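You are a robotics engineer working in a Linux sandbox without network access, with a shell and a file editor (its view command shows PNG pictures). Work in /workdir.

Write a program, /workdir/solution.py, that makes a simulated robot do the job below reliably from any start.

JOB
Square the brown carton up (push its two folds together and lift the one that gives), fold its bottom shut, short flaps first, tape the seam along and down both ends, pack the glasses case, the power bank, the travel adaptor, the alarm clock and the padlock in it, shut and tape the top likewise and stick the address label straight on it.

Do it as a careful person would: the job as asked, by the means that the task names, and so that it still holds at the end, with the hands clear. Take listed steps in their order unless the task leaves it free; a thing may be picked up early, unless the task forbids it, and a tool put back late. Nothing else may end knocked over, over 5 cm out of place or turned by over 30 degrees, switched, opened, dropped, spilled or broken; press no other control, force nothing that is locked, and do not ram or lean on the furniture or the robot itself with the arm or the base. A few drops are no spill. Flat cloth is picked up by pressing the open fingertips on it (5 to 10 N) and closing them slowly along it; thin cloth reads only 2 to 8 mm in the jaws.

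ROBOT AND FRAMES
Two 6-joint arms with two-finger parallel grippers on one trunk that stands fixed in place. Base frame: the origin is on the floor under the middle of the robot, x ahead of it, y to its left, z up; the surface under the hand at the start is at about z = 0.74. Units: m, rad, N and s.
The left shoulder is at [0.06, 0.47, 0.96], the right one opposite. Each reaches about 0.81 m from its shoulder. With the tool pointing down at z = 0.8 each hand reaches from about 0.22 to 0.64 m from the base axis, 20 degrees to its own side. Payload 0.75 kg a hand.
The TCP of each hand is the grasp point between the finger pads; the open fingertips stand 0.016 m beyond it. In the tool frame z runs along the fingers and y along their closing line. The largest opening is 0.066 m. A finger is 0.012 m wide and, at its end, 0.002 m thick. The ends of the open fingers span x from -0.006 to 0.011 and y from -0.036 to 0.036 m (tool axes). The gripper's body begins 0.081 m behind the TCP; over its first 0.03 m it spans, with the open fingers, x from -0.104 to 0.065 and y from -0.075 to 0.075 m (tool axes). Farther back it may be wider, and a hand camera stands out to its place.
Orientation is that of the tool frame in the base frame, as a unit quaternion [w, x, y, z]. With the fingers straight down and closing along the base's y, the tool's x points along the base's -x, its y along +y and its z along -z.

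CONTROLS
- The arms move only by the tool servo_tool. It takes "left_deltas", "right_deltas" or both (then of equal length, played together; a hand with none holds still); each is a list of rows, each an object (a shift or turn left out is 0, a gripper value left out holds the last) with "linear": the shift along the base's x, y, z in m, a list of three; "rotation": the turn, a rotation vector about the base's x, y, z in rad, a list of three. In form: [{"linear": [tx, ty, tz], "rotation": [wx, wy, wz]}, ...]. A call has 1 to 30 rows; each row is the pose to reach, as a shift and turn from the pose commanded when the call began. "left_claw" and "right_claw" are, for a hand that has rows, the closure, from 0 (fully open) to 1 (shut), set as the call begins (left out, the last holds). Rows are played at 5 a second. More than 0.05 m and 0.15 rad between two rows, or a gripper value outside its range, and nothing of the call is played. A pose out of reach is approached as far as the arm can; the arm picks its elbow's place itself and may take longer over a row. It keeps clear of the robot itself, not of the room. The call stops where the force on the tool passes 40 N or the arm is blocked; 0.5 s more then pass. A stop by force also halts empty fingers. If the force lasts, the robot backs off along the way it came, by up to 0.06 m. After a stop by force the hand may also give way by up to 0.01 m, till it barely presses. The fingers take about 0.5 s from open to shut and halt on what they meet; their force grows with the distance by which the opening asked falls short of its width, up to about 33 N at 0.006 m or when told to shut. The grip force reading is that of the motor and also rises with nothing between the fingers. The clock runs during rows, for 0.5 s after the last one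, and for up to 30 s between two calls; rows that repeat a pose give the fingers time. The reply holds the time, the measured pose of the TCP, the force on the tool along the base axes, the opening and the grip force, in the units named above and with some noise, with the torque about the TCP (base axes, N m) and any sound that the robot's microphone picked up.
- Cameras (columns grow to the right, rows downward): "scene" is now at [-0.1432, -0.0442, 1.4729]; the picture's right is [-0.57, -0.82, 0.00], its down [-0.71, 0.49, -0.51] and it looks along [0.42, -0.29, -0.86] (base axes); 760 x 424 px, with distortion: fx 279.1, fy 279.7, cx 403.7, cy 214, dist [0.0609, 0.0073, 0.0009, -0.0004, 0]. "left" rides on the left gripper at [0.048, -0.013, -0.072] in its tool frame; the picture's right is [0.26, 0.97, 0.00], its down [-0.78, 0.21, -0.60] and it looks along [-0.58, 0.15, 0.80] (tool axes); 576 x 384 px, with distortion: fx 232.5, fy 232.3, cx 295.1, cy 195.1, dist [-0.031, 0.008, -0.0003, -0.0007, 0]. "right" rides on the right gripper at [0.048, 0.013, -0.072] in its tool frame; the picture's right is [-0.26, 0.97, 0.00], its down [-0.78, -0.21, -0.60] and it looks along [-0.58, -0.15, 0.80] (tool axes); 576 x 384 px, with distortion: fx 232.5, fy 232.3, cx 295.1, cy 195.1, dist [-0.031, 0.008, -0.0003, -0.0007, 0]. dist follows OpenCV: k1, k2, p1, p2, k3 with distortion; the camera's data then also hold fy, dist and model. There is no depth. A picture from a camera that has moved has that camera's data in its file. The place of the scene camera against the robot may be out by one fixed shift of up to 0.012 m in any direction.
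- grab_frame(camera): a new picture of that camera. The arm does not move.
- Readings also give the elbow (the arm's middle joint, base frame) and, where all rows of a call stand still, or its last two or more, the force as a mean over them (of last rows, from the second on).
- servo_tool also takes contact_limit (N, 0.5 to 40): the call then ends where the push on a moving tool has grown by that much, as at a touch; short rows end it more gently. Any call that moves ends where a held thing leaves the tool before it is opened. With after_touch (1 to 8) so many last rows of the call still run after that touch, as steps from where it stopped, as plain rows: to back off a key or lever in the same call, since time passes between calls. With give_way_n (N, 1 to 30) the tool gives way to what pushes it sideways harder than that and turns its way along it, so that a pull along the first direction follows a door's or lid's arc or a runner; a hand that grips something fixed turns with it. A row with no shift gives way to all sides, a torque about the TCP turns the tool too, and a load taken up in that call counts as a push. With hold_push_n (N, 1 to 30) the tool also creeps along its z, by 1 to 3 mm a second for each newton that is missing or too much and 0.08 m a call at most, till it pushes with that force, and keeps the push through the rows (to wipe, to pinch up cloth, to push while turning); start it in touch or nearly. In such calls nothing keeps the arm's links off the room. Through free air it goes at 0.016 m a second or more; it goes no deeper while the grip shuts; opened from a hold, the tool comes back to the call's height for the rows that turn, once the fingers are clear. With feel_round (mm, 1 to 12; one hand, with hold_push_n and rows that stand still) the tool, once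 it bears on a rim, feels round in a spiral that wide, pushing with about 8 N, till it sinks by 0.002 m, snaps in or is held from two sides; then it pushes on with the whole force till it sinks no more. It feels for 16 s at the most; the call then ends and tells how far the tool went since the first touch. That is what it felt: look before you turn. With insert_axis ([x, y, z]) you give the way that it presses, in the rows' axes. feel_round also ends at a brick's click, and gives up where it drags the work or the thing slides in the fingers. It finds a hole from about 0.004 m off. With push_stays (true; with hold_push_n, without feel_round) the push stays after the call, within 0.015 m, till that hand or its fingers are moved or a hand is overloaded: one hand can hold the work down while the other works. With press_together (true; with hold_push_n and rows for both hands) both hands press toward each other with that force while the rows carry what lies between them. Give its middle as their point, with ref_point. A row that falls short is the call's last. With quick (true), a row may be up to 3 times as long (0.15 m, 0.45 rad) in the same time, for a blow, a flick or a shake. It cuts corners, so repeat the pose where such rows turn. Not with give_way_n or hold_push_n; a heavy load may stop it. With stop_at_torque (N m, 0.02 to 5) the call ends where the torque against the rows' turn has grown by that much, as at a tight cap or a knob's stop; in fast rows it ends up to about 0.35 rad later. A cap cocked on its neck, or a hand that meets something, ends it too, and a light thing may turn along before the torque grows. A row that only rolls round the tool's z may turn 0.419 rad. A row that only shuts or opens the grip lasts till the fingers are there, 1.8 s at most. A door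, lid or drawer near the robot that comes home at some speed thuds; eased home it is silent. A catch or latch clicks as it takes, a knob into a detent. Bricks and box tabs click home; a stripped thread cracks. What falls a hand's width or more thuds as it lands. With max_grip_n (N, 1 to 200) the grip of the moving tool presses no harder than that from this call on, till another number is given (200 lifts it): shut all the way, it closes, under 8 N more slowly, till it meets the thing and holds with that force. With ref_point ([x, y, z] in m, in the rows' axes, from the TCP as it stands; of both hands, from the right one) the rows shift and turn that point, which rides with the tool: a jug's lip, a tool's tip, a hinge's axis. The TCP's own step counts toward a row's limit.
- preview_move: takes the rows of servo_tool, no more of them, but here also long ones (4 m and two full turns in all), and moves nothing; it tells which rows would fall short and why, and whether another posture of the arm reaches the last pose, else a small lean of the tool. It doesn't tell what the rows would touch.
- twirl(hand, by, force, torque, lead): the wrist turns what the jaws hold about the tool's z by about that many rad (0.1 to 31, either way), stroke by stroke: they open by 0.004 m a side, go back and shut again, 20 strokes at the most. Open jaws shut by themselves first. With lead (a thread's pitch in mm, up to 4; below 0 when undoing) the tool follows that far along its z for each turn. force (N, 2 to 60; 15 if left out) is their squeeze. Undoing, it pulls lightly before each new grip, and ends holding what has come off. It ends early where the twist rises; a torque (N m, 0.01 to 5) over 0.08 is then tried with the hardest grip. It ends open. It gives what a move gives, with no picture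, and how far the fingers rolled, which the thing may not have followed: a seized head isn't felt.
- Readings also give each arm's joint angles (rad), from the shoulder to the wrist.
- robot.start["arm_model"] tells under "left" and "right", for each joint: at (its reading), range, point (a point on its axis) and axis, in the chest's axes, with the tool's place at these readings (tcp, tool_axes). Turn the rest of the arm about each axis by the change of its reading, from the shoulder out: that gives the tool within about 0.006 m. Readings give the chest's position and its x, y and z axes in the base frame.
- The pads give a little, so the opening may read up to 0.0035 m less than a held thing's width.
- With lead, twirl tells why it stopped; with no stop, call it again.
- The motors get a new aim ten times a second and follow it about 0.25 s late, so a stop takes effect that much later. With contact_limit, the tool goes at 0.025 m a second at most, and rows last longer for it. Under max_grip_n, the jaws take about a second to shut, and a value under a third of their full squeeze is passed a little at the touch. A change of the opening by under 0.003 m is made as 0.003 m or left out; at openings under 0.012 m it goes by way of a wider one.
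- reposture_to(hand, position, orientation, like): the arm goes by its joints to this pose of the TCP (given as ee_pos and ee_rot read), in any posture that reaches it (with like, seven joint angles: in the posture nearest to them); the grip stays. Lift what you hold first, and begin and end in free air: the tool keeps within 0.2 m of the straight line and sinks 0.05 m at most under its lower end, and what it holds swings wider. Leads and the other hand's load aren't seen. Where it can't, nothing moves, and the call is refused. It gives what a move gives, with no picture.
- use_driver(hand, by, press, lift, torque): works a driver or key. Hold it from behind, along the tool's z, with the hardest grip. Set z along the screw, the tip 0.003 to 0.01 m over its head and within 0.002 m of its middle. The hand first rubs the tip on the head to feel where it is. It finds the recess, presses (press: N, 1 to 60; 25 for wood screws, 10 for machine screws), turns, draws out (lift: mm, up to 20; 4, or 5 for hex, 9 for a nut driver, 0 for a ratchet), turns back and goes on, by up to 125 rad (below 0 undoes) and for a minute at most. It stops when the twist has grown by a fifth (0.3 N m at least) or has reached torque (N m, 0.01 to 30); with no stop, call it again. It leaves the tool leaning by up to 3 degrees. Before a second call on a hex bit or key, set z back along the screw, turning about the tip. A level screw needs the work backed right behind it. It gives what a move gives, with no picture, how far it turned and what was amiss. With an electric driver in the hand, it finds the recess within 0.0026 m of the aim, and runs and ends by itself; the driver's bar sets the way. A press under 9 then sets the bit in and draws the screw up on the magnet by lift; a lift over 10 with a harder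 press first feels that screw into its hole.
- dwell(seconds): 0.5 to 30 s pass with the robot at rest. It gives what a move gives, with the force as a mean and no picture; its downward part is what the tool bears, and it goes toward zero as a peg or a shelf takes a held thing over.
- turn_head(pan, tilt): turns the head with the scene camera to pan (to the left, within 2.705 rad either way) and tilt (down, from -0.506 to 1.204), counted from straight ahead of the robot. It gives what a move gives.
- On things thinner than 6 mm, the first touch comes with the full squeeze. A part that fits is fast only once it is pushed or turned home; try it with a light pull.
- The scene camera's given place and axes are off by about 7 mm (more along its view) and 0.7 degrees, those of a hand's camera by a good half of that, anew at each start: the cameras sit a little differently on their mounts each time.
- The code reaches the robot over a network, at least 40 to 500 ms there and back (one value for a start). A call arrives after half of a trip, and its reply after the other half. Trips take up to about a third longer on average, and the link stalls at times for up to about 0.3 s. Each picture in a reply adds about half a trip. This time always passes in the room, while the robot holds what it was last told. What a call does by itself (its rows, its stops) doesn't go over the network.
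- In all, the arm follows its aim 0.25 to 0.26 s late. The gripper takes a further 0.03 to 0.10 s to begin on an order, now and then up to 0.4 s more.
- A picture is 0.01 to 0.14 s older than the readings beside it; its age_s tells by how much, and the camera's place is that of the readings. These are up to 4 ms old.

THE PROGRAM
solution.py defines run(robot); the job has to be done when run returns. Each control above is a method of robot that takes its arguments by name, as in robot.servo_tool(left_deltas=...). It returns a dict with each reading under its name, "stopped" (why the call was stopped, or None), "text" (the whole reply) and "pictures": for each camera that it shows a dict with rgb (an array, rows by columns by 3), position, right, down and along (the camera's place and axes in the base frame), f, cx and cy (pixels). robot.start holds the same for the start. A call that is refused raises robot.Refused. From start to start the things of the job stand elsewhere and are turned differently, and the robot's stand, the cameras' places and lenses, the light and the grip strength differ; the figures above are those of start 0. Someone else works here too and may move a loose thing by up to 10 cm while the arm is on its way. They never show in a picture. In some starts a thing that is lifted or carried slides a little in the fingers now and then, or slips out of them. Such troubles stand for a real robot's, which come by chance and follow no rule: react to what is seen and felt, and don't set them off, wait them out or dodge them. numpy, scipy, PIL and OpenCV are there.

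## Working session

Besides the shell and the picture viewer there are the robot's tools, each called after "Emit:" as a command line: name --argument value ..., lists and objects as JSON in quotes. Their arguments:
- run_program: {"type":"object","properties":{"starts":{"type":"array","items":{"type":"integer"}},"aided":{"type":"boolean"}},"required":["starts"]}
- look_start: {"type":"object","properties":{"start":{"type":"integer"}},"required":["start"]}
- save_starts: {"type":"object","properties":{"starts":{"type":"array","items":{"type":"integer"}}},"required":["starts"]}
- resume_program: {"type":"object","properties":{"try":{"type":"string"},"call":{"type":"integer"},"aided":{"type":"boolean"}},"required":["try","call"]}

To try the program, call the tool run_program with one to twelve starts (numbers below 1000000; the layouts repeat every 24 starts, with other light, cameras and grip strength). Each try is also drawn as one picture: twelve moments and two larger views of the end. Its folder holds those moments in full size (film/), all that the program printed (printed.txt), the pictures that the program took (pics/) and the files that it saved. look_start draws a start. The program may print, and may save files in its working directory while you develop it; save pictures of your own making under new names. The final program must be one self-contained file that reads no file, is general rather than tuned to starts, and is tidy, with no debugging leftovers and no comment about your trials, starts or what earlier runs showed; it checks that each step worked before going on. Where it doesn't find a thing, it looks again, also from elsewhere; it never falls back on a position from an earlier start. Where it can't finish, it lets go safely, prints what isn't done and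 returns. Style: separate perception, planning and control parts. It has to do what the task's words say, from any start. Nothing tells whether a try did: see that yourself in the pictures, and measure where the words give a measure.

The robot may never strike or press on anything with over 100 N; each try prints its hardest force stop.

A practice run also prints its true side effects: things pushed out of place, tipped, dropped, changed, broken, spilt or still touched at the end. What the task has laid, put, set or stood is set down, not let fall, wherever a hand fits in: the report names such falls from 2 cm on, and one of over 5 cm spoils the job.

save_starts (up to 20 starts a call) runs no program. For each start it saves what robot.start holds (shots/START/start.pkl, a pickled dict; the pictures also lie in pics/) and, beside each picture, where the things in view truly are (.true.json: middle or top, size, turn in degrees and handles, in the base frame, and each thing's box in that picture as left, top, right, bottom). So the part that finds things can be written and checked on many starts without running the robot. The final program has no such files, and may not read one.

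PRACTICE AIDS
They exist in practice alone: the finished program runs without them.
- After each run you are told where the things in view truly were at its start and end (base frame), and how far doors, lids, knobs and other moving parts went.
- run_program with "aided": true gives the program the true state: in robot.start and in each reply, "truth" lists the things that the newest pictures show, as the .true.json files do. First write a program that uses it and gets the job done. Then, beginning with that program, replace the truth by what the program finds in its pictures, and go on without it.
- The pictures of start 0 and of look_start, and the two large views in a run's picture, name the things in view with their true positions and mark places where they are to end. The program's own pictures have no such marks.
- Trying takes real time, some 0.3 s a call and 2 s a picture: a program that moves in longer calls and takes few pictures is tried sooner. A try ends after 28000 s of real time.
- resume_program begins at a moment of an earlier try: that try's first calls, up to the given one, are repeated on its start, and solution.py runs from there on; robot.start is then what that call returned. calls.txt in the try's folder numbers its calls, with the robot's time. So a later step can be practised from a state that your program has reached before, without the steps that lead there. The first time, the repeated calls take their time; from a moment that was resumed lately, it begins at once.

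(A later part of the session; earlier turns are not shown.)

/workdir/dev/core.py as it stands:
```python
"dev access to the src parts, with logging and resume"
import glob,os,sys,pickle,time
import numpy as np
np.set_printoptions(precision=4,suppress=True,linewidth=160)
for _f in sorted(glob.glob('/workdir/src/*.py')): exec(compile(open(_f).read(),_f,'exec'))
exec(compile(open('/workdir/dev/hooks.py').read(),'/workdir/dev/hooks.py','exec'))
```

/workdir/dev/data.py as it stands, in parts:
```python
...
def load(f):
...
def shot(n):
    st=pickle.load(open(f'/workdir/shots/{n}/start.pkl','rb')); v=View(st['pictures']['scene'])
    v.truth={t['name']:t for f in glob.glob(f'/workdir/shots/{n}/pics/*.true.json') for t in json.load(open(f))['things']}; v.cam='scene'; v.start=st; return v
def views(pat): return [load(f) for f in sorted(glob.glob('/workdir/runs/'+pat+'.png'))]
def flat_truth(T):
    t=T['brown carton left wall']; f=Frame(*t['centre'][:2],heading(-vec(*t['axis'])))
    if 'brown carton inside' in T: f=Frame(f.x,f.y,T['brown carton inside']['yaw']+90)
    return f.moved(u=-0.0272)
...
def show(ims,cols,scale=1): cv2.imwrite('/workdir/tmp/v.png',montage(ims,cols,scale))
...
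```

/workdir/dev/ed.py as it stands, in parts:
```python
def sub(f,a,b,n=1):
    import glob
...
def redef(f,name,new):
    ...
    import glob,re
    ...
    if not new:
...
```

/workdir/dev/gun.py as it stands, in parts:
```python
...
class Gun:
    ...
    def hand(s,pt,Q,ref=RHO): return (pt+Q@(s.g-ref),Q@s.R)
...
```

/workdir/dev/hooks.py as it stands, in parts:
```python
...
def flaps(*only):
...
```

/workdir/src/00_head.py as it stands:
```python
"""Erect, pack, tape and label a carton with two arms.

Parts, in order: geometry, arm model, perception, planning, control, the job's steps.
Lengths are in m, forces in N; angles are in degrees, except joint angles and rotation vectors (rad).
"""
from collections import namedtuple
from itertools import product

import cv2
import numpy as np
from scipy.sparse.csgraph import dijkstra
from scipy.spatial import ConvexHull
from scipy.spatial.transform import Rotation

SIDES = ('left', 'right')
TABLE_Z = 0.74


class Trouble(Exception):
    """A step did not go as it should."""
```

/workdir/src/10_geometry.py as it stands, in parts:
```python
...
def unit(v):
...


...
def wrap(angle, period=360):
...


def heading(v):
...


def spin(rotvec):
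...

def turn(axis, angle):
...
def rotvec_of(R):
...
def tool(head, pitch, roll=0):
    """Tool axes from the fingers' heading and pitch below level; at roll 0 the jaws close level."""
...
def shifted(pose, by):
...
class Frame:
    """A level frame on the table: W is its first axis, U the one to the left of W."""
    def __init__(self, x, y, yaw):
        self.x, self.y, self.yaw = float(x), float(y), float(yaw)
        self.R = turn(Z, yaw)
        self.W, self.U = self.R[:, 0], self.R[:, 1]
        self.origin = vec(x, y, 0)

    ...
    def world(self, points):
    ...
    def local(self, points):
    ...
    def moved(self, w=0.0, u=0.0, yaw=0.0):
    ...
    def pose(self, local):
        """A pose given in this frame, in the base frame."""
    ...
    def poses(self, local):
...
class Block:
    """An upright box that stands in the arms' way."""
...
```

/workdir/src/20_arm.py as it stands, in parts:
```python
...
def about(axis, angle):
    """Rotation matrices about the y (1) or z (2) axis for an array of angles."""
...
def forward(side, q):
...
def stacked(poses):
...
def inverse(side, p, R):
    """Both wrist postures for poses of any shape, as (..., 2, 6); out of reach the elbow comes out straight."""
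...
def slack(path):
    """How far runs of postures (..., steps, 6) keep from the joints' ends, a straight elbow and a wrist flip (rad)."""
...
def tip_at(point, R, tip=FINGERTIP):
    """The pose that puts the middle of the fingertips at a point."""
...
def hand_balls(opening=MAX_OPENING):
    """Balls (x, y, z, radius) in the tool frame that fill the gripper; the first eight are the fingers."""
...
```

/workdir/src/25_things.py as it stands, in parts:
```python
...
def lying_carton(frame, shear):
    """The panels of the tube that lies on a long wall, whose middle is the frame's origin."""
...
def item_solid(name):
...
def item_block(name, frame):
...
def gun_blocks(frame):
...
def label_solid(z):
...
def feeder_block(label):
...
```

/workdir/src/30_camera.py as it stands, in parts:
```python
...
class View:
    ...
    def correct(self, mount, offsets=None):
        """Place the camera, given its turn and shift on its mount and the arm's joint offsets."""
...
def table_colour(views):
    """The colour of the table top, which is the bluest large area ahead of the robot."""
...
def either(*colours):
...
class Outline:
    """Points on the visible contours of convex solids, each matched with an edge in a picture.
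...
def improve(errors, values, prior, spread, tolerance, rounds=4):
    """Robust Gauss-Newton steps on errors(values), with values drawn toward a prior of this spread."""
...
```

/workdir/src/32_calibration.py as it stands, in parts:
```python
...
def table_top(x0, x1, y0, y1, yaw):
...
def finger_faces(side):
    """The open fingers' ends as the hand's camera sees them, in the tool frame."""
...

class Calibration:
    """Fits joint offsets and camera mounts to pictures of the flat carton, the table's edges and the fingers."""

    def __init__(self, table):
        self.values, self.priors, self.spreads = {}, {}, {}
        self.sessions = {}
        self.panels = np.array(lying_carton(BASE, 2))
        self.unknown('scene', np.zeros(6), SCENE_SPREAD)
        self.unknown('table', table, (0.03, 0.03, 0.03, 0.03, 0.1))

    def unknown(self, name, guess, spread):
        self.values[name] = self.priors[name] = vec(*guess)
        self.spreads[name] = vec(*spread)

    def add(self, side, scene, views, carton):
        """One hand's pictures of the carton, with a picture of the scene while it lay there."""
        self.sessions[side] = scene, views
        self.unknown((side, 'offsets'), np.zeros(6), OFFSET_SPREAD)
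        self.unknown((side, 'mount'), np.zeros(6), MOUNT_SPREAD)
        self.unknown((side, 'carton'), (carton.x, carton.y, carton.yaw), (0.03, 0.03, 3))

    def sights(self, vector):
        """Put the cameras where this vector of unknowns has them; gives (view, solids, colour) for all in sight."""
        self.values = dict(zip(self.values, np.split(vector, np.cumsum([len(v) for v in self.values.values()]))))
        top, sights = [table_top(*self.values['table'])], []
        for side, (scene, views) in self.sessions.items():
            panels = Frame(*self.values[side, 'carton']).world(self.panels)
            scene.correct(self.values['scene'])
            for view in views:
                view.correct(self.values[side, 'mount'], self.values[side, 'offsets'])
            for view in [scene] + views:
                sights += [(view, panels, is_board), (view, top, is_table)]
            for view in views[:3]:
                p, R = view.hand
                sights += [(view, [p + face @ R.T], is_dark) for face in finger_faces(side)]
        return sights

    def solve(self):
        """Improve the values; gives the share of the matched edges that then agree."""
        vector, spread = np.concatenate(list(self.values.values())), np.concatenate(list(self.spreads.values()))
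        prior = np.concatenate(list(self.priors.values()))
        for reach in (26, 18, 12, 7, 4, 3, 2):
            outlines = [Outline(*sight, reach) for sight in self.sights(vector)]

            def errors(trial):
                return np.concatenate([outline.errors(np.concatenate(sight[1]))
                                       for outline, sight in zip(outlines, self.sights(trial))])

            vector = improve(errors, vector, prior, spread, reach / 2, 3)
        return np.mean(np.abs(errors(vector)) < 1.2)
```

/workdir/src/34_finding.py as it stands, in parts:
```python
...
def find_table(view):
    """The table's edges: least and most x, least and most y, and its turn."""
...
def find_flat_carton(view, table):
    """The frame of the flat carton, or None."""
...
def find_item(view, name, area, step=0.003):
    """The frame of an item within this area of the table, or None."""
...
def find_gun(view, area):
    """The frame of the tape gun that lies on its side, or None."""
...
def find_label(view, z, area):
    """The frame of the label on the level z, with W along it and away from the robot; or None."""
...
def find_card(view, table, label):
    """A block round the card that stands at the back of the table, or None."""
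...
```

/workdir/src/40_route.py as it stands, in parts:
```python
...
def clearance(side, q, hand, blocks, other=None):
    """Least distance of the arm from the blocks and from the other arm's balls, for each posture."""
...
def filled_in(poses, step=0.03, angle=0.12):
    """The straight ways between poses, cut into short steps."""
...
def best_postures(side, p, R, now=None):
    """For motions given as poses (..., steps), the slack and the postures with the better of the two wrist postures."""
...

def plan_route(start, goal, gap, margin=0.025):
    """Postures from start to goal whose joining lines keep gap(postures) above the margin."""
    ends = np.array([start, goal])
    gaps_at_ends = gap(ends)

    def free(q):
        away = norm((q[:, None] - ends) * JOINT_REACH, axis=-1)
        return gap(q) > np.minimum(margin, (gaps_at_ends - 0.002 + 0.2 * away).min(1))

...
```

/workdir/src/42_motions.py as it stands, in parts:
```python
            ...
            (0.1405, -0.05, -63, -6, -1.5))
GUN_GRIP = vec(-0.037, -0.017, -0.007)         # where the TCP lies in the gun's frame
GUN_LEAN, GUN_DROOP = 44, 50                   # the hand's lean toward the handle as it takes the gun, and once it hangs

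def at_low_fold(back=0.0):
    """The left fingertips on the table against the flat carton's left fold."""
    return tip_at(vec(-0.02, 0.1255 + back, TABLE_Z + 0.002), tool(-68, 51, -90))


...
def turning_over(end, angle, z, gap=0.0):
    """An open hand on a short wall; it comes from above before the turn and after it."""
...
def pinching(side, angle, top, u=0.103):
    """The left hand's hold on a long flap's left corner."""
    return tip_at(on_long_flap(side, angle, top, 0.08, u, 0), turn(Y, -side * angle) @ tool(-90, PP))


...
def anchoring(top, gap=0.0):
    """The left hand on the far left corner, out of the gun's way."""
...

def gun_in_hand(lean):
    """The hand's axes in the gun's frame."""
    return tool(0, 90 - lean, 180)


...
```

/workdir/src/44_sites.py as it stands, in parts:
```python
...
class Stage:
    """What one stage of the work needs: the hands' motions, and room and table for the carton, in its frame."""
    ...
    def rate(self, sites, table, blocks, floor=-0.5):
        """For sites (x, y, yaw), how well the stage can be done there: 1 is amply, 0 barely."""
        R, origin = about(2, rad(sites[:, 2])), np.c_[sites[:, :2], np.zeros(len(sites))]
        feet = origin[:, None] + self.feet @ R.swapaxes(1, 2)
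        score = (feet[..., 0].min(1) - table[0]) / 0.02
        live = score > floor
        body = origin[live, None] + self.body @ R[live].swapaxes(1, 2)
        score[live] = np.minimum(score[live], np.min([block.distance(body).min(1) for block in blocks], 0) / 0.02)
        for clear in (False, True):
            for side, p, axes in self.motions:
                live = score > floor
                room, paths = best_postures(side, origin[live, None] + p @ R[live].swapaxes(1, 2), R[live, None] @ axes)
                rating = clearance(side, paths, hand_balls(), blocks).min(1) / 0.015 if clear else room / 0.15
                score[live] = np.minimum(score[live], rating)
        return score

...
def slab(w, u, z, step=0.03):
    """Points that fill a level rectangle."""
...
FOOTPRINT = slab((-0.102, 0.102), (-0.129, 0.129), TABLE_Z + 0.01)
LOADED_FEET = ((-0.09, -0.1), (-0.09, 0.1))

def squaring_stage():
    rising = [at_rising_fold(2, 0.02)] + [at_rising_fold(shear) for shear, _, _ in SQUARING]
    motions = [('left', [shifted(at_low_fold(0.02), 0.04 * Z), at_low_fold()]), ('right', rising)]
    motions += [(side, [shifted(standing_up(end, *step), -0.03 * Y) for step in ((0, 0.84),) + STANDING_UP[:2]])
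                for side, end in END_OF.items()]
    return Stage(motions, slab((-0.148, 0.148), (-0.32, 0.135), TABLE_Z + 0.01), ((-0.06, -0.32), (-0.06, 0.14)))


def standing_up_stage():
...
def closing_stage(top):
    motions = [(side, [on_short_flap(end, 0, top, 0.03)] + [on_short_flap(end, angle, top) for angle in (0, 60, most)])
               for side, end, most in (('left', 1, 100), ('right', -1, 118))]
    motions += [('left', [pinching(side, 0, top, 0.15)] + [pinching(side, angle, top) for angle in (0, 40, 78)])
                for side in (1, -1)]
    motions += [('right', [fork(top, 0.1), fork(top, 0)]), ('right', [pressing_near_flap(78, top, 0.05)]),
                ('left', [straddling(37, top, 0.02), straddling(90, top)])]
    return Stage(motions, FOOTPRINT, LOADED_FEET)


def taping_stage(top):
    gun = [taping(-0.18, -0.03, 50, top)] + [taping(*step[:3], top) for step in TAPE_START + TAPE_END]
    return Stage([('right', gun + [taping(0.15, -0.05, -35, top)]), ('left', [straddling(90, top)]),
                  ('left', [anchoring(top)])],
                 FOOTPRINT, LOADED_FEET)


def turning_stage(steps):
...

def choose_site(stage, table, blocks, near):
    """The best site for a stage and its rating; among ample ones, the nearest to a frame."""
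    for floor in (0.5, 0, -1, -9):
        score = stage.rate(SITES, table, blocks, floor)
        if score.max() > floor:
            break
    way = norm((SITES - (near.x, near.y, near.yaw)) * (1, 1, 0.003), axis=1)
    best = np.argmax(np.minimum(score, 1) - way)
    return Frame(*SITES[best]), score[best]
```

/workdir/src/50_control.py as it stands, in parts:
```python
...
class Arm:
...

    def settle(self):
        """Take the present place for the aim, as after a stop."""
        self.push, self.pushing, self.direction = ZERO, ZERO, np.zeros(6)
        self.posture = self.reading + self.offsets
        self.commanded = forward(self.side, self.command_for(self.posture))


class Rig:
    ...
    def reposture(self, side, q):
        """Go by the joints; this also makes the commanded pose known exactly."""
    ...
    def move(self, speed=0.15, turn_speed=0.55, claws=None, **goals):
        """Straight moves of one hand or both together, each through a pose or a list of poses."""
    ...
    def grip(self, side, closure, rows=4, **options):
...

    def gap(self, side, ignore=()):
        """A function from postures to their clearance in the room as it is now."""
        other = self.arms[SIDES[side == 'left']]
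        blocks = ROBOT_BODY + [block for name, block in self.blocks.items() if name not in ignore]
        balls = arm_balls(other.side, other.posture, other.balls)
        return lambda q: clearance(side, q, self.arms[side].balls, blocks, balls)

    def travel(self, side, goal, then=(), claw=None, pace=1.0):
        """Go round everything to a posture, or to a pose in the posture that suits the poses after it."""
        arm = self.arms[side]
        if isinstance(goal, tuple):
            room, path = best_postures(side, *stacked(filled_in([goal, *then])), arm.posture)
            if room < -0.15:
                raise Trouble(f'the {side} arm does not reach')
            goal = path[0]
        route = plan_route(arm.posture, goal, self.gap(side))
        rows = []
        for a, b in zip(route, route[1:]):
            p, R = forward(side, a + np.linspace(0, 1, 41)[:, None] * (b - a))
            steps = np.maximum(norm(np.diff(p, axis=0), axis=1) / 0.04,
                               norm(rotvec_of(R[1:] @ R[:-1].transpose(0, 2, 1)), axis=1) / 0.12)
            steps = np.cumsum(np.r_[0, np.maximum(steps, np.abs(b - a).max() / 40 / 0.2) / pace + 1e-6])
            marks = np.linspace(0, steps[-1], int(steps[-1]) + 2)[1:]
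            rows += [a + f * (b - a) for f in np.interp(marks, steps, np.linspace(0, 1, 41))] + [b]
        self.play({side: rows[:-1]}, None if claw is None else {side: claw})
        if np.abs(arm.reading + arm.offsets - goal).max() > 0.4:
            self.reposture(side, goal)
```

```bash
cd /workdir; python3 - <<'E'
import sys; sys.path.insert(0,'dev'); from ed import *
sub('42','tool(-90, PP)','tool(-90, 12)')
sub('44','LOADED_FEET = ((-0.09, -0.1), (-0.09, 0.1))','STANDING_FEET = ((-0.06, -0.12), (-0.06, 0.12))')
sub('44','return Stage(motions, FOOTPRINT, LOADED_FEET)','return Stage(motions, FOOTPRINT, ((-0.07, -0.11), (-0.07, 0.11)))')
sub('44','''('left', [anchoring(top)])],
                 FOOTPRINT, LOADED_FEET)''','''('left', [anchoring(top)])], FOOTPRINT, ((-0.025, 0.09), (0, 0.12)))''')
sub('44','LOADED_FEET','STANDING_FEET',0)
sub('42','def gun_in_hand','''def grasping(yaw, pitch, lean=0, back=0.0):
    """A hold on an item, in the item's frame; the jaws close across its length if yaw is 0 or 180."""
    R = turn(Z, yaw) @ turn(X, lean) @ tool(0, pitch)
    point, _ = tip_at((TABLE_Z + 0.005 + 0.02 * abs(sin(lean))) * Z, R, vec(0.0037, 0, 0.016 * sin(pitch)))
    return point * (0, 0, 1) - (0.0037 * R[:, 0]) * (1, 1, 0) + back * unit(Z - R[:, 2]), R


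def stowing(name):
    """The right hand's way from over the open carton down to an item's place; it leans to keep off the flaps."""
    lane, u, end, tilt = PLACES[name]
    R = turn(Y, -15 * lane) @ turn(X, tilt * end) @ tool(-90 * end, 90)
    entry = vec(0.024 * lane, end * (0.02 + 0.09 * sin(tilt)), FLOOR)
    point = vec(0.046 * lane, u, FLOOR + 0.028 + ITEMS[name].length / 4 * sin(tilt)) - 0.0037 * R[:, 0]
    return [(entry + 0.245 * Z, R), (entry + 0.08 * Z, R), (point + 0.045 * Z, R), (point, R)]


def gun_in_hand''')
sub('42','GUN_GRIP = ','''# each item's lane (far or near) and u in the carton, the end that the hand's camera faces, and the hand's tilt
PLACES = {'glasses case': (-1, -0.043, -1, 0), 'power bank': (1, -0.068, -1, 8), 'travel adaptor': (1, 0.012, 1, 0),
          'alarm clock': (-1, 0.066, 1, 9), 'padlock': (1, 0.066, 1, 9)}
GUN_GRIP = ''')
sub('44','SITES = ','''def packing_stage():
    return Stage([('right', stowing(name)) for name in ITEMS], FOOTPRINT, STANDING_FEET)


SITES = ''')
open('src/44_sites.py','a').write('''def plan_sites(table, blocks, flat):
    """A site for each stage, each near to that of the stage which leaves less choice."""
    stages = {'tape bottom': (taping_stage(HIGH_TOP), None),
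              'shut bottom': (closing_stage(HIGH_TOP) + standing_up_stage(), 'tape bottom'),
              'square': (squaring_stage(), None), 'tape top': (taping_stage(LOW_TOP), None),
              'shut top': (closing_stage(LOW_TOP), 'tape top'),
              'turn over': (turning_stage(TURNING_OVER), 'tape bottom'),
              'pack': (turning_stage(TURNING_OVER) + packing_stage(), 'shut top')}
    sites, swept = {}, []
    for name, (stage, neighbour) in stages.items():
        near = sites[neighbour] if neighbour else flat if name == 'square' else Frame(0.42, -0.26, 28)
        sites[name], rating = choose_site(stage, table, blocks, near)
        swept.append(stage.swept(sites[name]))
        print(name,sites[name],round(rating,2),end='; ')
    return sites, np.concatenate(swept)


''')
E
cat > dev/lay.py <<'E'
"layouts from truth + start pictures"
from data import *
def layout(n):
    V=views(f'090_start{n}/my/*scene'); s=shot(n); v=V[0] if V else s; T={**s.truth,**v.truth}; v.table_colour=table_colour([v]); table=find_table(v)
    fr=lambda t,o=0: Frame(*t['centre'][:2],t['yaw']+o)
    L=dict(flat=flat_truth(T),table=table)
    g=find_flat_carton(v,table); bias=(g.origin-L['flat'].origin) if g else ZERO
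    table[0]=round((table[0]-bias[0])/0.05)*0.05; table[2:4]-=bias[1]
    lab=fr(T['address label'],90) if 'address label' in T else None
    L['label']=Frame(lab.x,lab.y,wrap(lab.yaw,180)); L['items']={k:fr(T[k],90*(k=='padlock')).moved(w=-0.0135*(k=='padlock')) for k in ITEMS if k in T}
    L['gun']=find_gun(v,(table[0],0.8,table[2],-0.4)); L['card']=find_card(v,table,L['label']); return L
if __name__=='__main__':
    A=[layout(n) for n in range(24)]
    for n,L in enumerate(A):
        if len(L['items'])<5 or not L['gun'] or not L['card']: print(n,len(L['items']),L['gun'],L['card'])
    pickle.dump(A,open('/workdir/tmp/layouts.pk','wb'))
E
python3 dev/lay.py; cat > tmp/t3.py <<'E'
import sys; sys.path.insert(0,'/workdir/dev')
from data import *
A=pickle.load(open('/workdir/tmp/layouts.pk','rb'))
for n in map(int,sys.argv[1:]):
    L=A[n]; B=ROBOT_BODY+[feeder_block(L['label'])]+([L['card']] if L['card'] else [])+(list(gun_blocks(L['gun']).values()) if L['gun'] else []); t=time.time()
    print(n,L['table'][0].round(2),end=' '); plan_sites(L['table'],B,L['flat']); print(round(time.time()-t))
E
python3 tmp/t3.py 0 1 3 7 11 12 14 23 | sed 's/\(\.[0-9][0-9]\)[0-9][0-9]/\1/g; s/\.0)/)/g; s/bottom/B/g'
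```

```text
0 0.2 tape B (0.42, -0.25, 30) 1.97; shut B (0.41, -0.22, 25) 1.02; square (0.43, -0.25, 15) 1.09; tape top (0.41, -0.25, 30) 1.51; shut top (0.40, -0.25, 25) 1.52; turn over (0.43, -0.24, 20) 1.09; pack (0.40, -0.25, 15) 1.81; 12
1 0.2 tape B (0.42, -0.25, 30) 1.37; shut B (0.39, -0.24, 25) 1.02; square (0.37, -0.28, 5) 1.04; tape top (0.42, -0.25, 30) 1.09; shut top (0.40, -0.25, 25) 1.52; turn over (0.40, -0.27, 15) 1.04; pack (0.39, -0.25, 15) 1.41; 10
3 0.3 tape B (0.42, -0.25, 30) 1.97; shut B (0.43, -0.19, 20) 1.03; square (0.38, -0.25, 0) 1.0; tape top (0.42, -0.25, 30) 1.68; shut top (0.43, -0.22, 20) 1.33; turn over (0.43, -0.24, 20) 1.09; pack (0.43, -0.22, 20) 1.22; 6
7 0.3 tape B (0.42, -0.25, 30) 1.97; shut B (0.43, -0.19, 20) 1.26; square (0.49, -0.21, 10) 1.01; tape top (0.42, -0.25, 30) 1.68; shut top (0.43, -0.22, 20) 1.33; turn over (0.43, -0.24, 20) 1.09; pack (0.43, -0.22, 20) 1.22; 9
11 0.35 tape B (0.44, -0.24, 30) 1.17; shut B (0.47, -0.15, 15) 1.12; square (0.51, -0.12, 0) 1.03; tape top (0.44, -0.25, 30) 1.17; shut top (0.48, -0.19, 25) 1.0; turn over (0.47, -0.24, 20) 1.06; pack (0.47, -0.19, 20) 1.13; 5
12 0.3 tape B (0.42, -0.25, 30) 1.97; shut B (0.43, -0.19, 20) 1.26; square (0.42, -0.25, 15) 1.14; tape top (0.42, -0.25, 30) 1.68; shut top (0.43, -0.22, 20) 1.33; turn over (0.43, -0.24, 20) 1.09; pack (0.43, -0.22, 20) 1.22; 7
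14 0.3 tape B (0.42, -0.25, 30) 1.97; shut B (0.43, -0.19, 20) 1.26; square (0.49, -0.13, 5) 1.09; tape top (0.42, -0.25, 30) 1.68; shut top (0.43, -0.22, 20) 1.33; turn over (0.43, -0.24, 20) 1.09; pack (0.43, -0.22, 20) 1.22; 9
23 0.25 tape B (0.42, -0.25, 30) 1.97; shut B (0.41, -0.22, 25) 1.02; square (0.42, -0.25, 15) 1.2; tape top (0.42, -0.25, 30) 1.68; shut top (0.40, -0.25, 25) 1.52; turn over (0.43, -0.24, 20) 1.09; pack (0.40, -0.25, 15) 1.81; 12
```

```bash
cd /workdir
python3 - <<'E'
import sys; sys.path.insert(0,'dev'); from ed import *
redef('44','plan_sites','''
def plan_sites(table, blocks, flat):
    """For each stage of the work, the stage and a site that is near to the neighbouring stage's."""
    right_of_middle = Frame(0.42, -0.27, 25)
    plan = {}
    for name, stage, near in (('tape bottom', taping_stage(HIGH_TOP), right_of_middle),
                              ('shut bottom', closing_stage(HIGH_TOP), 'tape bottom'),
                              ('stand up', standing_up_stage(), 'shut bottom'), ('square', squaring_stage(), flat),
                              ('turn over', turning_stage(), 'tape bottom'),
                              ('pack', turning_stage() + packing_stage(), Frame(0.42, -0.3, 12)),
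                              ('tape top', taping_stage(LOW_TOP), right_of_middle),
                              ('shut top', closing_stage(LOW_TOP), 'tape top')):
        plan[name] = stage, choose_site(stage, table, blocks, plan[near][1] if near in plan else near)
    return plan


def frames_between(a, b, count):
    ends = np.array([a.numbers, (b.x, b.y, a.yaw + wrap(b.yaw - a.yaw))])
    return [Frame(*values) for values in np.linspace(*ends, count)]


def plan_slide(start, goal, body, table, blocks):
    """Frames along which a carton with these body points slides past the blocks."""
    halfway = frames_between(start, goal, 3)[1]

    def way(bend):
        middle = Frame(*(halfway.numbers + bend))
        return frames_between(start, middle, 4) + frames_between(middle, goal, 4)[1:]

    def merit(bend):
        points = np.array([frame.world(body) for frame in way(bend)[1:]])
        room = min(min(block.distance(points).min() for block in blocks), halfway.x + bend[0] - table[0] - 0.05)
        return min(room, 0.02) - 0.05 * norm(bend * (1, 1, 0.003))

    swing = wrap(goal.yaw - start.yaw) / 2
    return way(max(np.array(list(product((0, -0.025, -0.05), (0, -0.03, 0.03), (0, -swing, swing)))), key=merit))
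''')
redef('44','turning_stage','''
def turning_stage():
    return Stage([(side, [turning_over(end, *TURNING_OVER[0], 0.03)] + [turning_over(end, *step) for step in TURNING_OVER])
                  for side, end in END_OF.items()], FOOTPRINT, STANDING_FEET)
''')
redef('44','choose_site','''
def choose_site(stage, table, blocks, near):
    """The best site for a stage; among ample ones, the nearest to a frame."""
    for floor in (0.5, 0, -1, -9):
        score = stage.rate(SITES, table, blocks, floor)
        if score.max() > floor:
            break
    return Frame(*SITES[np.argmax(np.minimum(score, 1) - norm((SITES - near.numbers) * (1, 1, 0.003), axis=1))])
''')
sub('44','score = (feet[..., 0].min(1) - table[0]) / 0.02','score = -Block(BASE, table[:2], table[2:4], (0, 2)).distance(feet).max(1) / 0.02')
sub('44','slab((-0.148, 0.148), (-0.32, 0.135), TABLE_Z + 0.01)','FLAT_PRINT')
sub('44','STANDING_FEET = ','FLAT_PRINT = slab((-0.148, 0.148), (-0.32, 0.13), TABLE_Z + 0.01)\nSTANDING_FEET = ')
sub('10','self.origin = vec(x, y, 0)','self.origin, self.numbers = vec(x, y, 0), vec(x, y, yaw)')
redef('32','Calibration','''
class Calibration:
    """Fits the joint offsets and the camera mounts to pictures of things on the table, its edges and the fingers."""

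    def __init__(self, scene, hands, table, things):
        """hands holds each side's views; things holds (frame, solids, colour, cover) by name."""
        self.scene, self.hands, self.things = scene, hands, things
        unknowns = {'scene': (np.zeros(6), SCENE_SPREAD), 'table': (table, (0.03, 0.03, 0.03, 0.03, 0.1))}
        for side in hands:
            unknowns[side, 'offsets'], unknowns[side, 'mount'] = (np.zeros(6), OFFSET_SPREAD), (np.zeros(6), MOUNT_SPREAD)
        unknowns.update({name: (thing[0].numbers, (0.03, 0.03, 5)) for name, thing in things.items()})
        self.values = {name: guess for name, (guess, _) in unknowns.items()}
        self.prior, self.spread = (np.concatenate(column) for column in zip(*unknowns.values()))

    def sights(self, vector, names):
        """Put everything where this vector of unknowns has it; gives (view, solids, colour, cover) for all in sight."""
        self.values = dict(zip(self.values, np.split(vector, np.cumsum([len(v) for v in self.values.values()]))))
        targets = [(table_top(*self.values['table'])[None], is_table, is_dark)]
        targets += [(Frame(*self.values[name]).world(self.things[name][1]), *self.things[name][2:]) for name in names]
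        views, fingers = [self.scene.correct(self.values['scene'])], []
        for side, own in self.hands.items():
            views += [view.correct(self.values[side, 'mount'], self.values[side, 'offsets']) for view in own]
            fingers += [(view, (view.hand[0] + face @ view.hand[1].T)[None], is_dark, is_dark)
                        for view in own[:3] for face in finger_faces(side)]
        return [(view, *target) for view in views for target in targets] + fingers

    def solve(self):
        """Find the values; gives the share of the matched edges that agree, for the hand that does worse."""
        vector = self.prior
        for reach in (28, 20, 14, 9, 6, 4, 3, 2):
            outlines = [Outline(view, solids, colour, reach, cover)
                        for view, solids, colour, cover in self.sights(vector, self.things)]

            def errors(trial):
                return [outline.errors(sight[1].reshape(-1, 3)) if len(outline.found) else []
                        for outline, sight in zip(outlines, self.sights(trial, self.things))]

            vector = improve(lambda trial: np.concatenate(errors(trial)), vector, self.prior, self.spread, reach / 2, 2)
        misses = list(zip(outlines, errors(vector)))
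        return min(np.mean(np.abs(np.concatenate([e for outline, e in misses if outline.view.side == side])) < 1.2)
                   for side in self.hands)
'''.replace('vector, names','vector').replace(', self.things)',')').replace('for name in names','for name in self.things'))
sub('50',"def travel(self, side, goal, then=(), claw=None, pace=1.0):","def travel(self, side, goal, then=(), claw=None, pace=1.0, margin=0.025):")
sub('50',"plan_route(arm.posture, goal, self.gap(side))","plan_route(arm.posture, goal, self.gap(side), margin)")
sub('40',"gap, margin=0.025)","gap, margin)")
sub('42','def at_low_fold','''def on_flat_carton(side, frame, gap=0.0):
    """An open hand pressed on the flat carton, leaning toward its shoulder."""
    point = vec(-0.04, 0.06, 0.75 + gap) if side == 'left' else vec(-0.02, -0.17, 0.752 + gap)
    return tip_at(point, tool(heading(frame.world(point) - SHOULDER[side]) - frame.yaw, 45 if side == 'left' else 70))


def at_low_fold''')
E
cat > src/46_moving_items.py <<'E'
# ======================================================================== planning: moving items about

SPOTS = np.array(list(product(np.arange(0.24, 0.63, 0.02), np.arange(-1.04, 0.46, 0.02), range(0, 360, 30))))
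Carry = namedtuple('Carry', 'merit side hold spot')


def holds(name, for_packing=False):
    """The ways to hold an item, as (yaw, pitch, lean), the plainest first."""
    yaws = (0, 180) if ITEMS[name].length > 1.5 * ITEMS[name].width or name == 'padlock' else (0, 90, 180, 270)
    if for_packing:
        return [(yaw, 90, 0) for yaw in yaws if name != 'padlock' or yaw == 180]
    return sorted(product(yaws, (90, 75, 60, 45, 105, 120), (0, -12, 12)), key=awkwardness)


def awkwardness(hold):
    return abs(hold[1] - 90) / 200 + abs(hold[2]) / 50


def holding_stage(side, name, hold):
    block = item_block(name, BASE)
    body = slab(*np.c_[block.centre - block.half, block.centre + block.half][:2], TABLE_Z + 0.01, 0.05)
    return Stage([(side, [grasping(*hold, 0.07), grasping(*hold)])], body, body[:, :2])


def rate_holds(side, name, options, spots, table, blocks):
    """For each spot, the rating of the best of these holds."""
    return np.max([holding_stage(side, name, hold).rate(spots, table, blocks, 0) for hold in options], 0)


def rate_hold_here(side, name, hold, frame, fixed, loose):
    """How well an item can be taken where it lies; the fingers may brush the loose things beside it."""
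    p, R = stacked(frame.poses([grasping(*hold, 0.07), grasping(*hold, 0.03), grasping(*hold)]))
    room, path = best_postures(side, p, R)
    brush = clearance(side, path, hand_balls(ITEMS[name].width + 0.01), loose + fixed).min()
    return min(room / 0.15, clearance(side, path, hand_balls(), fixed).min() / 0.005, 1) + min(brush, 0.003) / 0.015 - 0.2


def out_of_the_way(name, spots, swept):
    """Which spots keep an item clear of the balls that the work sweeps through."""
    item = ITEMS[name]
    low = swept[swept[:, 2] - swept[:, 3] < TABLE_Z + item.height + 0.015]
    body = holding_stage('left', name, holds(name)[0]).body
    points = np.c_[spots[:, :2], np.zeros(len(spots))][:, None] + body @ about(2, rad(spots[:, 2])).swapaxes(1, 2)
    distance, nearest = KDTree(low[:, :2]).query(points[..., :2])
    return (distance - low[nearest, 3]).min(1) > 0.015


def plan_carry(name, frame, worth, table, fixed, loose):
    """The best way to bring an item to one of SPOTS, whose worth is given for each hand; None if there is none."""
    best = Carry(0, None, None, None)
    for side, values in worth.items():
        spots, values = SPOTS[values > 0], values[values > 0]
        here = [(rate_hold_here(side, name, hold, frame, fixed, loose), hold) for hold in holds(name)]
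        here = sorted((entry for entry in here if entry[0] > -0.3), key=lambda entry: awkwardness(entry[1]) - entry[0])
        for rating, hold in here[:10] if len(spots) else ():
            there = holding_stage(side, name, hold).rate(spots, table, fixed + loose, 0.3)
            way = norm(spots[:, :2] - frame.numbers[:2], axis=1) + np.abs(wrap(spots[:, 2] - frame.yaw)) / 1000
            merit = np.where(there > 0.3, values + rating + np.minimum(there, 1) - awkwardness(hold) - way, 0)
            if merit.max() > best.merit:
                best = Carry(merit.max(), side, hold, Frame(*spots[merit.argmax()]))
    return best if best.side else None


def plan_move(name, frame, wanted, table, fixed, loose):
    """A carry to a spot that is wanted, or else to one from which the other hand can go on."""
    carry = plan_carry(name, frame, dict.fromkeys(SIDES, wanted), table, fixed, loose)
    if carry is None:
        plain = [hold for hold in holds(name) if hold[1] in (90, 60) and not hold[2]]
        worth = {side: 3.0 * (rate_holds(other, name, plain, SPOTS, table, fixed + loose) > 0.7)
                 for side, other in (SIDES, SIDES[::-1])}
        carry = plan_carry(name, frame, worth, table, fixed, loose)
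    if carry is None:
        raise Trouble(f'there is no way to move the {name}')
    return carry


def calibration_postures(side, target, view, now, blocks, count=7):
    """Postures, as different as may be, from which this view's camera sees a point on the table."""
    p0, R0 = forward(side, view.reading)
    eye, ray = R0.T @ (view.told[0] - p0), R0.T @ view.told[1] @ unit(vec(0, -0.15, 1))
    head, pitch, roll, distance = np.random.default_rng(1).uniform((-180, 5, -180, 0.2), (180, 100, 180, 0.42), (6000, 4)).T
    R = about(2, rad(head)) @ about(1, rad(90 + pitch)) @ about(2, rad(roll))
    p = target - (R @ ray) * distance[:, None] - R @ eye
    keep = (p[:, 2] > 0.89) & (p[:, 2] < 1.1) & (p[:, 0] > 0.25) & ((R @ ray)[:, 2] < -0.55)
    q = inverse(side, p[keep], R[keep]).reshape(-1, 6)
    q = q[(slack(q[:, None]) > 0.2) & (clearance(side, q, hand_balls(), blocks) > 0.04)]
    if len(q) < count:
        raise Trouble(f'the {side} camera gets no good view of the table')
    weights = vec(1, 2, 2, 1, 1, 0.4)
    chosen = [norm((q - now) * weights, axis=1).argmin()]
    while len(chosen) < count:
        chosen.append(norm((q[:, None] - q[chosen]) * weights, axis=-1).min(1).argmax())
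    tour = [now]
    while chosen:
        tour.append(q[chosen.pop(np.abs(q[chosen] - tour[-1]).sum(1).argmin())])
    return tour[1:]


E
sed -i 's/import ConvexHull/import ConvexHull, KDTree/' src/00_head.py
cat > src/55_bench.py <<'E'
# ======================================================================== what is known of the bench

class Bench:
    """Keeps track of the table and the things on it from pictures, and tells the rig what is in its way."""

    def __init__(self, rig):
        self.rig = rig
        self.tints = {}                # how each camera renders the table top
        self.table = None
        self.places = {}               # the frames of the carton, the gun, the label and the items on the table

    def look(self, camera='scene'):
        view = self.rig.look(camera)
        if camera not in self.tints:
            self.tints[camera] = table_colour([view])
        view.table_colour = self.tints[camera]
        return view

    def note(self, name, frame, solids=None):
        """Record where a thing is; None if it has left the table. The carton's size comes from its solids."""
        if name == 'carton':
            corners = frame.local(np.concatenate(solids))
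            blocks = {name: Block(frame, *np.c_[corners.min(0), corners.max(0)])}
        else:
            shape = {'gun': gun_blocks, 'label': lambda f: {'feeder': feeder_block(f)}}
            blocks = shape.get(name, lambda f: {name: item_block(name, f)})(frame or BASE)
        self.places[name] = frame
        self.rig.blocks.update(blocks)
        if frame is None:
            for key in blocks:
                del self.rig.blocks[key]

    def blocks(self, *without):
        return ROBOT_BODY + [block for name, block in self.rig.blocks.items() if name not in ('table', *without)]

    def fixed_blocks(self):
        return self.blocks('carton', *ITEMS)

    def area(self, near=None, reach=0.14):
        """The part of the table that is searched: all in front of the card, or what lies round a frame."""
        whole = vec(self.table[0] + 0.005, 0.78, self.table[2] + 0.01, self.table[3] - 0.005)
        if near is None:
            return whole
        return np.clip(vec(near.x - reach, near.x + reach, near.y - reach, near.y + reach), whole[[0, 0, 2, 2]], whole[[1, 1, 3, 3]])

    def find(self, name, view, near=None):
        if name == 'gun':
            return find_gun(view, self.area(near, 0.3))
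        if name == 'label':
            return find_label(view, LABEL_Z, self.area(near, 0.2))
        return find_item(view, name, self.area(near, 0.11 + ITEMS[name].length / 2))

    def survey(self, view):
        """Note everything in a picture of the bench as it is set out; gives the names of what it does not show."""
        found = {name: self.find(name, view) for name in ('gun', 'label', *ITEMS)}
        found['carton'] = find_flat_carton(view, self.table)
        for name, frame in found.items():
            if frame:
                self.note(name, frame, lying_carton(frame, 2))
        card = found['label'] and find_card(view, self.table, found['label'])
        if card:
            self.rig.blocks['card'] = card
        return [name for name in found if name not in self.places]

    def calibrate(self, scene, hands):
        """Correct the arms and cameras by these pictures; whether the result agrees with them."""
        for side, views in hands.items():
            self.tints[side] = table_colour(views)
            for view in views:
                view.table_colour = self.tints[side]
        things = {name: (self.places[name], item_solid(name)[None], ITEM_LOOKS[name][0], is_dark) for name in ITEMS}
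        things['label'] = self.places['label'], label_solid(LABEL_Z)[None], either(is_white, is_green), is_purple
        things['carton'] = self.places['carton'], np.array(lying_carton(BASE, 2)), is_board, is_dark
        calibration = Calibration(scene, hands, self.table, things)
        if calibration.solve() < 0.65:
            return False
        self.table, self.rig.scene_error = calibration.values['table'], calibration.values['scene']
        for side in hands:
            self.rig.arms[side].recalibrate(calibration.values[side, 'offsets'], calibration.values[side, 'mount'])
        return True

    def fit_carton(self, shape, guess, spread, cameras=('scene',), **options):
        """Fit shape(frame, *rest) from a guess (x, y, yaw, *rest) and note it; gives frame, rest and share."""
        views = [self.look(camera) for camera in cameras]
        guesses = np.atleast_2d(guess)
        values, share = max((fit(views, lambda v: shape(Frame(*v[:3]), *v[3:]), guess, spread, is_board, **options)
                             for guess in guesses), key=lambda result: result[1])
        frame = Frame(*values[:3])
        if share > 0.3:
            self.note('carton', frame, shape(frame, *values[3:]))
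        return frame, values[3:], share


E
python3 - <<'E'
import sys; sys.path.insert(0,'/workdir/dev'); from ed import *
sub('50','    def settle(self):','''    def recalibrate(self, offsets, mount):
        self.posture = self.posture + offsets - self.offsets
        self.offsets, self.mount = offsets, mount

    def settle(self):''')
sub('50','''    def gap(self, side''','''    def press(self, rows=1, claws=None, **pushes):
        """Stand still while the hands come to push with these forces."""
        for side, push in pushes.items():
            self.arms[side].push = push
        self.hold(rows, claws, list(pushes))

    def reaches(self, side, poses):
        return best_postures(side, *stacked(filled_in(poses)))[0] > 0.05

    def gap(self, side''')
E
cat > src/60_job.py <<'E'
# ======================================================================== the job: getting ready, moving things

class Preparation:
    """The first steps: look round, calibrate, and make room for the carton."""

    def __init__(self, robot):
        self.rig = Rig(robot)
        self.bench = Bench(self.rig)
        self.plan = {}                 # for each stage of the work, the stage and its site
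        self.origins = {}              # where the gun and the label's feeder stood at first

    @property
    def carton(self):
        return self.bench.places['carton']

    def withdraw(self, *sides):
        """Take the hands out of the scene camera's view."""
        for side in sides or SIDES:
            self.rig.travel(side, AWAY, claw=0)

    def look_round(self):
        rig, bench = self.rig, self.bench
        rig.blocks.update(unknown=Block(BASE, (0, 2), (-2, 2), (0, 0.84)), card=Block(BASE, (0.66, 2), (-2, 2), (0, 1.02)))
        for side, arm in rig.arms.items():
            rig.reposture(side, arm.posture - vec(0, 0.08, 0, 0, 0, 0))
        self.withdraw()
        for pan, tilt in ((-0.25, 0.85), (0.1, 0.95), (-0.6, 0.9), (-0.25, 0.85)):
            rig.call('turn_head', pan=pan, tilt=tilt)
            view = bench.look()
            if bench.table is None:
                bench.table = find_table(view)
            missing = bench.survey(view)
            if not missing and pan == -0.25:
                del rig.blocks['unknown']
                return
        raise Trouble('not found: ' + ', '.join(missing))

    def calibrate(self):
        rig, bench = self.rig, self.bench
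        scene = bench.look()
        bench.survey(scene)
        items = np.mean([bench.places[name].at(0, 0, TABLE_Z) for name in ITEMS], 0)
        targets = {'left': (items + self.carton.at(0, 0.1, TABLE_Z)) / 2, 'right': self.carton.at(0, 0, TABLE_Z)}
        rig.blocks['unknown'] = Block(BASE, (0, 2), (-2, 2), (0, 0.82))
        hands = {side: [] for side in SIDES}
        for side, arm in rig.arms.items():
            for posture in calibration_postures(side, targets[side], rig.look(side), arm.posture, bench.blocks()):
                rig.travel(side, posture)
                hands[side].append(rig.look(side))
            self.withdraw(side)
        del rig.blocks['unknown']
        if not bench.calibrate(scene, hands):
            raise Trouble('the cameras do not agree')
        bench.survey(bench.look())
        self.origins = {name: bench.places[name] for name in ('gun', 'label')}
        self.plan = plan_sites(bench.table, bench.fixed_blocks(), self.carton)

    def relocate(self, name):
        """Look for a thing with the arms out of the way."""
        self.withdraw()
        frame = self.bench.find(name, self.bench.look())
        if frame is None:
            raise Trouble(f'the {name} is not to be seen')
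        self.bench.note(name, frame)

    def take(self, side, name, hold):
        """Look at an item from close by, grasp it and lift it a little."""
        rig, bench, arm = self.rig, self.bench, self.rig.arms[side]
        frame, width = bench.places[name], ITEMS[name].width
        symmetry = 360 if name == 'padlock' else 720 / len(holds(name)) * 9
        rig.travel(side, frame.pose(grasping(*hold, 0.07)), [frame.pose(grasping(*hold))], claw=0)
        for _ in range(3):
            seen = bench.find(name, bench.look(side), frame)
            if seen is None:
                raise Trouble(f'the {name} is not under the hand')
            seen = Frame(seen.x, seen.y, frame.yaw + wrap(seen.yaw - frame.yaw, symmetry))
            bench.note(name, seen)
            (distance, angle), frame = frame.gap(seen), seen
            if distance > 0.03 or angle > 35:
                raise Trouble(f'the {name} is not where it was')
            rig.move(**{side: frame.pose(grasping(*hold, 0.05))}, claws={side: max(1 - (width + 0.016) / MAX_OPENING, 0)})
            if distance < 0.006 and angle < 6:
                break
        grasp = frame.pose(grasping(*hold))
        rig.move(0.05, **{side: grasp})
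        rig.grip(side, 1, 5, max_grip_n=200)
        if not -0.007 < arm.opening - width < 0.005:
            raise Trouble(f'the fingers missed the {name}')
        block = item_block(name, frame)
        points = frame.world(np.array([(w, 0, TABLE_Z + 0.025) for w in block.centre[0] + vec(-1, 0, 1) * (block.half[0] - 0.02)]))
        arm.held = np.c_[(points - grasp[0]) @ grasp[1], np.full(3, 0.025)]
        bench.note(name, None)
        rig.move(0.08, **{side: shifted(grasp, 0.055 * Z)})

    def release(self, side, name):
        arm = self.rig.arms[side]
        if arm.opening < ITEMS[name].width - 0.01:
            raise Trouble(f'the {name} slipped out')
        self.rig.grip(side, max(1 - (arm.opening + 0.016) / MAX_OPENING, 0))
        arm.held = arm.held[:0]

    def carry(self, name, wanted):
        """Bring an item to one of the spots that are wanted, or at least to the other hand."""
        rig, bench = self.rig, self.bench
        loose = [block for other, block in rig.blocks.items() if other in ITEMS and other != name]
        _, side, hold, spot = plan_move(name, bench.places[name], wanted, bench.table, bench.blocks(*ITEMS), loose)
        self.withdraw(SIDES[side == 'left'])
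        self.take(side, name, hold)
        down = spot.pose(grasping(*hold))
        rig.travel(side, shifted(down, 0.05 * Z), [down], margin=0.01)
        rig.move(0.06, **{side: shifted(down, -0.001 * Z)})
        self.release(side, name)
        bench.note(name, spot)
        rig.move(0.1, **{side: spot.pose(grasping(*hold, 0.06))})

    def for_packing(self, name, spots, carton):
        """Which spots let the right hand take an item for packing while the carton stands open in this frame."""
        blocks = self.bench.blocks('carton', name) + [Block(carton, (-0.105, 0.105), (-0.132, 0.132), (0, 0.945))]
        return rate_holds('right', name, holds(name, True), spots, self.bench.table, blocks) > 0.7

    def flat_slide(self):
        return plan_slide(self.carton, self.plan['square'][1], FLAT_PRINT, self.bench.table, self.bench.fixed_blocks())

    def make_room(self):
        """Move the items that lie where the carton or the arms will pass, the easiest first."""
        bench = self.bench
        swept = [stage.swept(site) for stage, site in self.plan.values()]
        swept += [np.c_[frame.world(FLAT_PRINT), np.full(len(FLAT_PRINT), 0.01)] for frame in self.flat_slide()]
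        swept = np.concatenate(swept)
        for _ in range(4 * len(ITEMS)):
            in_the_way = [name for name in ITEMS if not out_of_the_way(name, bench.places[name].numbers[None], swept)[0]]
            if not in_the_way:
                return
            name = max(in_the_way, key=self.ease)
            plain = [hold for hold in holds(name) if hold[1] in (90, 60) and not hold[2]]
            by_left = rate_holds('left', name, plain, SPOTS, bench.table, bench.blocks(name)) > 0.7
            wanted = np.maximum(3.0 * by_left, 4.0 * self.for_packing(name, SPOTS, self.plan['pack'][1]))
            self.carry(name, wanted * out_of_the_way(name, SPOTS, swept + (0, 0, 0, 0.01)))
        raise Trouble('items stay in the way')

    def ease(self, name):
        """How easily an item can be taken; those on the left come first, since the others are handed across."""
        frame, loose = self.bench.places[name], [self.rig.blocks[other] for other in ITEMS if other != name]
        return frame.y + max(rate_hold_here(side, name, hold, frame, self.bench.blocks(*ITEMS), loose) - awkwardness(hold)
                             for side in SIDES for hold in holds(name))


E
cat > dev/fake.py <<'E'
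"kinematic rehearsal: perfect robot, perception replaced by the bench's own record"
from core import *
import core,traceback
class FR:
    class Refused(Exception): pass
    start=pickle.load(open('/workdir/shots/14/start.pkl','rb'))
class F: t=0; calls=0; log=[]
def call(s,name,**kw):
    F.t+=0.8; F.calls+=1
    for k,h in s.arms.items():
        h.reading=h.posture-h.offsets; h.read_position=forward(k,h.reading)[0]
        if k+'_claw' in kw: h.opening=max(0.066*(1-kw[k+'_claw']),F.width*(kw[k+'_claw']==1 and 'max_grip_n' in kw))
        if k+'_deltas' in kw:
            p=ZERO;Q=np.eye(3); F.t+=0.2*len(kw[k+'_deltas'])/(1+('left_deltas' in kw and 'right_deltas' in kw))
            for d in kw[k+'_deltas']:
                p2=vec(*d['linear']);Q2=spin(vec(*d['rotation']))
                if norm(p2-p)>0.05 or norm(rotvec_of(Q2@Q.T))>0.15: print('STEP',where(),end=' ')
                p,Q=p2,Q2
    return {'stopped':None,'text':'','pictures':FR.start['pictures']}
def where(): return [f'{f.name}:{f.lineno}' for f in traceback.extract_stack() if '/src/6' in f.filename or '/src/7' in f.filename][-1:]
Rig.call=call; core.save=lambda r:None; F.width=0.04
_play=Rig.play
def play(s,paths,*a,**k):
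    for side,p in paths.items():
        sl=slack(np.r_[[s.arms[side].posture],p])
        if sl<-0.02: print(f'SLACK {sl:.2f} {side}',where(),end=' ')
    return _play(s,paths,*a,**k)
Rig.play=play
def find(s,name,view,near=None):
    if name in ITEMS: F.width=ITEMS[name].width
    return s.places[name]
Bench.find=find; Bench.look=lambda s,c='scene':None
def job_for(n,cls):
    L=pickle.load(open('/workdir/tmp/layouts.pk','rb'))[n]; j=cls(FR()); b=j.bench; b.table=L['table']; F.t=F.calls=0
    for k,a in j.rig.arms.items(): a.posture=AWAY.copy(); a.reading=AWAY.copy(); a.settle()
    for k,f in {**L['items'],'gun':L['gun'],'label':L['label']}.items(): b.note(k,f)
    b.note('carton',L['flat'],lying_carton(L['flat'],2)); j.rig.blocks['card']=L['card']; j.origins={k:b.places[k] for k in('gun','label')}
    f=f'/workdir/tmp/plan{n}.pk'
    if os.path.exists(f) and os.path.getmtime(f)>max(os.path.getmtime(x) for x in glob.glob('/workdir/src/4[24]*')): j.plan=pickle.load(open(f,'rb'))
    else: j.plan=plan_sites(b.table,b.fixed_blocks(),j.carton); pickle.dump(j.plan,open(f,'wb'))
    return j
_pm=plan_move
def pm(name,*a):
    c=_pm(name,*a); print(f'{name.split()[-1][:4]}:{c.side[0]}{c.hold[1]}/{c.hold[2]}>({c.spot.x:.2f},{c.spot.y:.2f})',end=' '); return c
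core.plan_move=pm
E
cat > tmp/t3.py <<'E'
import sys; sys.path.insert(0,'/workdir/dev')
from fake import *
for n in map(int,sys.argv[1:]):
    t=time.time(); j=job_for(n,Preparation); print(n,end=' ')
    try: j.make_room()
    except Trouble as e: print('TROUBLE',e,end=' ')
    print(round(F.t),'cpu',round(time.time()-t),flush=True)
E
(python3 tmp/t3.py 0 1 3 7 > tmp/o1 2>&1 &  python3 tmp/t3.py 11 12 14 23 > tmp/o2 2>&1; wait); cat tmp/o1 tmp/o2
```

```text
Traceback (most recent call last):
  File "/workdir/tmp/t3.py", line 4, in <module>
    t=time.time(); j=job_for(n,Preparation); print(n,end=' ')
                     ~~~~~~~^^^^^^^^^^^^^^^
  File "/workdir/dev/fake.py", line 40, in job_for
    else: j.plan=plan_sites(b.table,b.fixed_blocks(),j.carton); pickle.dump(j.plan,open(f,'wb'))
                 ~~~~~~~~~~^^^^^^^^^^^^^^^^^^^^^^^^^^^^^^^^^^^
  File "/workdir/src/44_sites.py", line 112, in plan_sites
    plan[name] = stage, choose_site(stage, table, blocks, plan[near][1] if near in plan else near)
                        ~~~~~~~~~~~^^^^^^^^^^^^^^^^^^^^^^^^^^^^^^^^^^^^^^^^^^^^^^^^^^^^^^^^^^^^^^^
  File "/workdir/src/44_sites.py", line 98, in choose_site
    return Frame(*SITES[np.argmax(np.minimum(score, 1) - norm((SITES - near.numbers) * (1, 1, 0.003), axis=1))])
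                                                                       ^^^^^^^^^^^^
AttributeError: 'Frame' object has no attribute 'numbers'
Traceback (most recent call last):
  File "/workdir/tmp/t3.py", line 4, in <module>
    t=time.time(); j=job_for(n,Preparation); print(n,end=' ')
                     ~~~~~~~^^^^^^^^^^^^^^^
  File "/workdir/dev/fake.py", line 40, in job_for
    else: j.plan=plan_sites(b.table,b.fixed_blocks(),j.carton); pickle.dump(j.plan,open(f,'wb'))
                 ~~~~~~~~~~^^^^^^^^^^^^^^^^^^^^^^^^^^^^^^^^^^^
  File "/workdir/src/44_sites.py", line 112, in plan_sites
    plan[name] = stage, choose_site(stage, table, blocks, plan[near][1] if near in plan else near)
                        ~~~~~~~~~~~^^^^^^^^^^^^^^^^^^^^^^^^^^^^^^^^^^^^^^^^^^^^^^^^^^^^^^^^^^^^^^^
  File "/workdir/src/44_sites.py", line 98, in choose_site
    return Frame(*SITES[np.argmax(np.minimum(score, 1) - norm((SITES - near.numbers) * (1, 1, 0.003), axis=1))])
                                                                       ^^^^^^^^^^^^
AttributeError: 'Frame' object has no attribute 'numbers'
```

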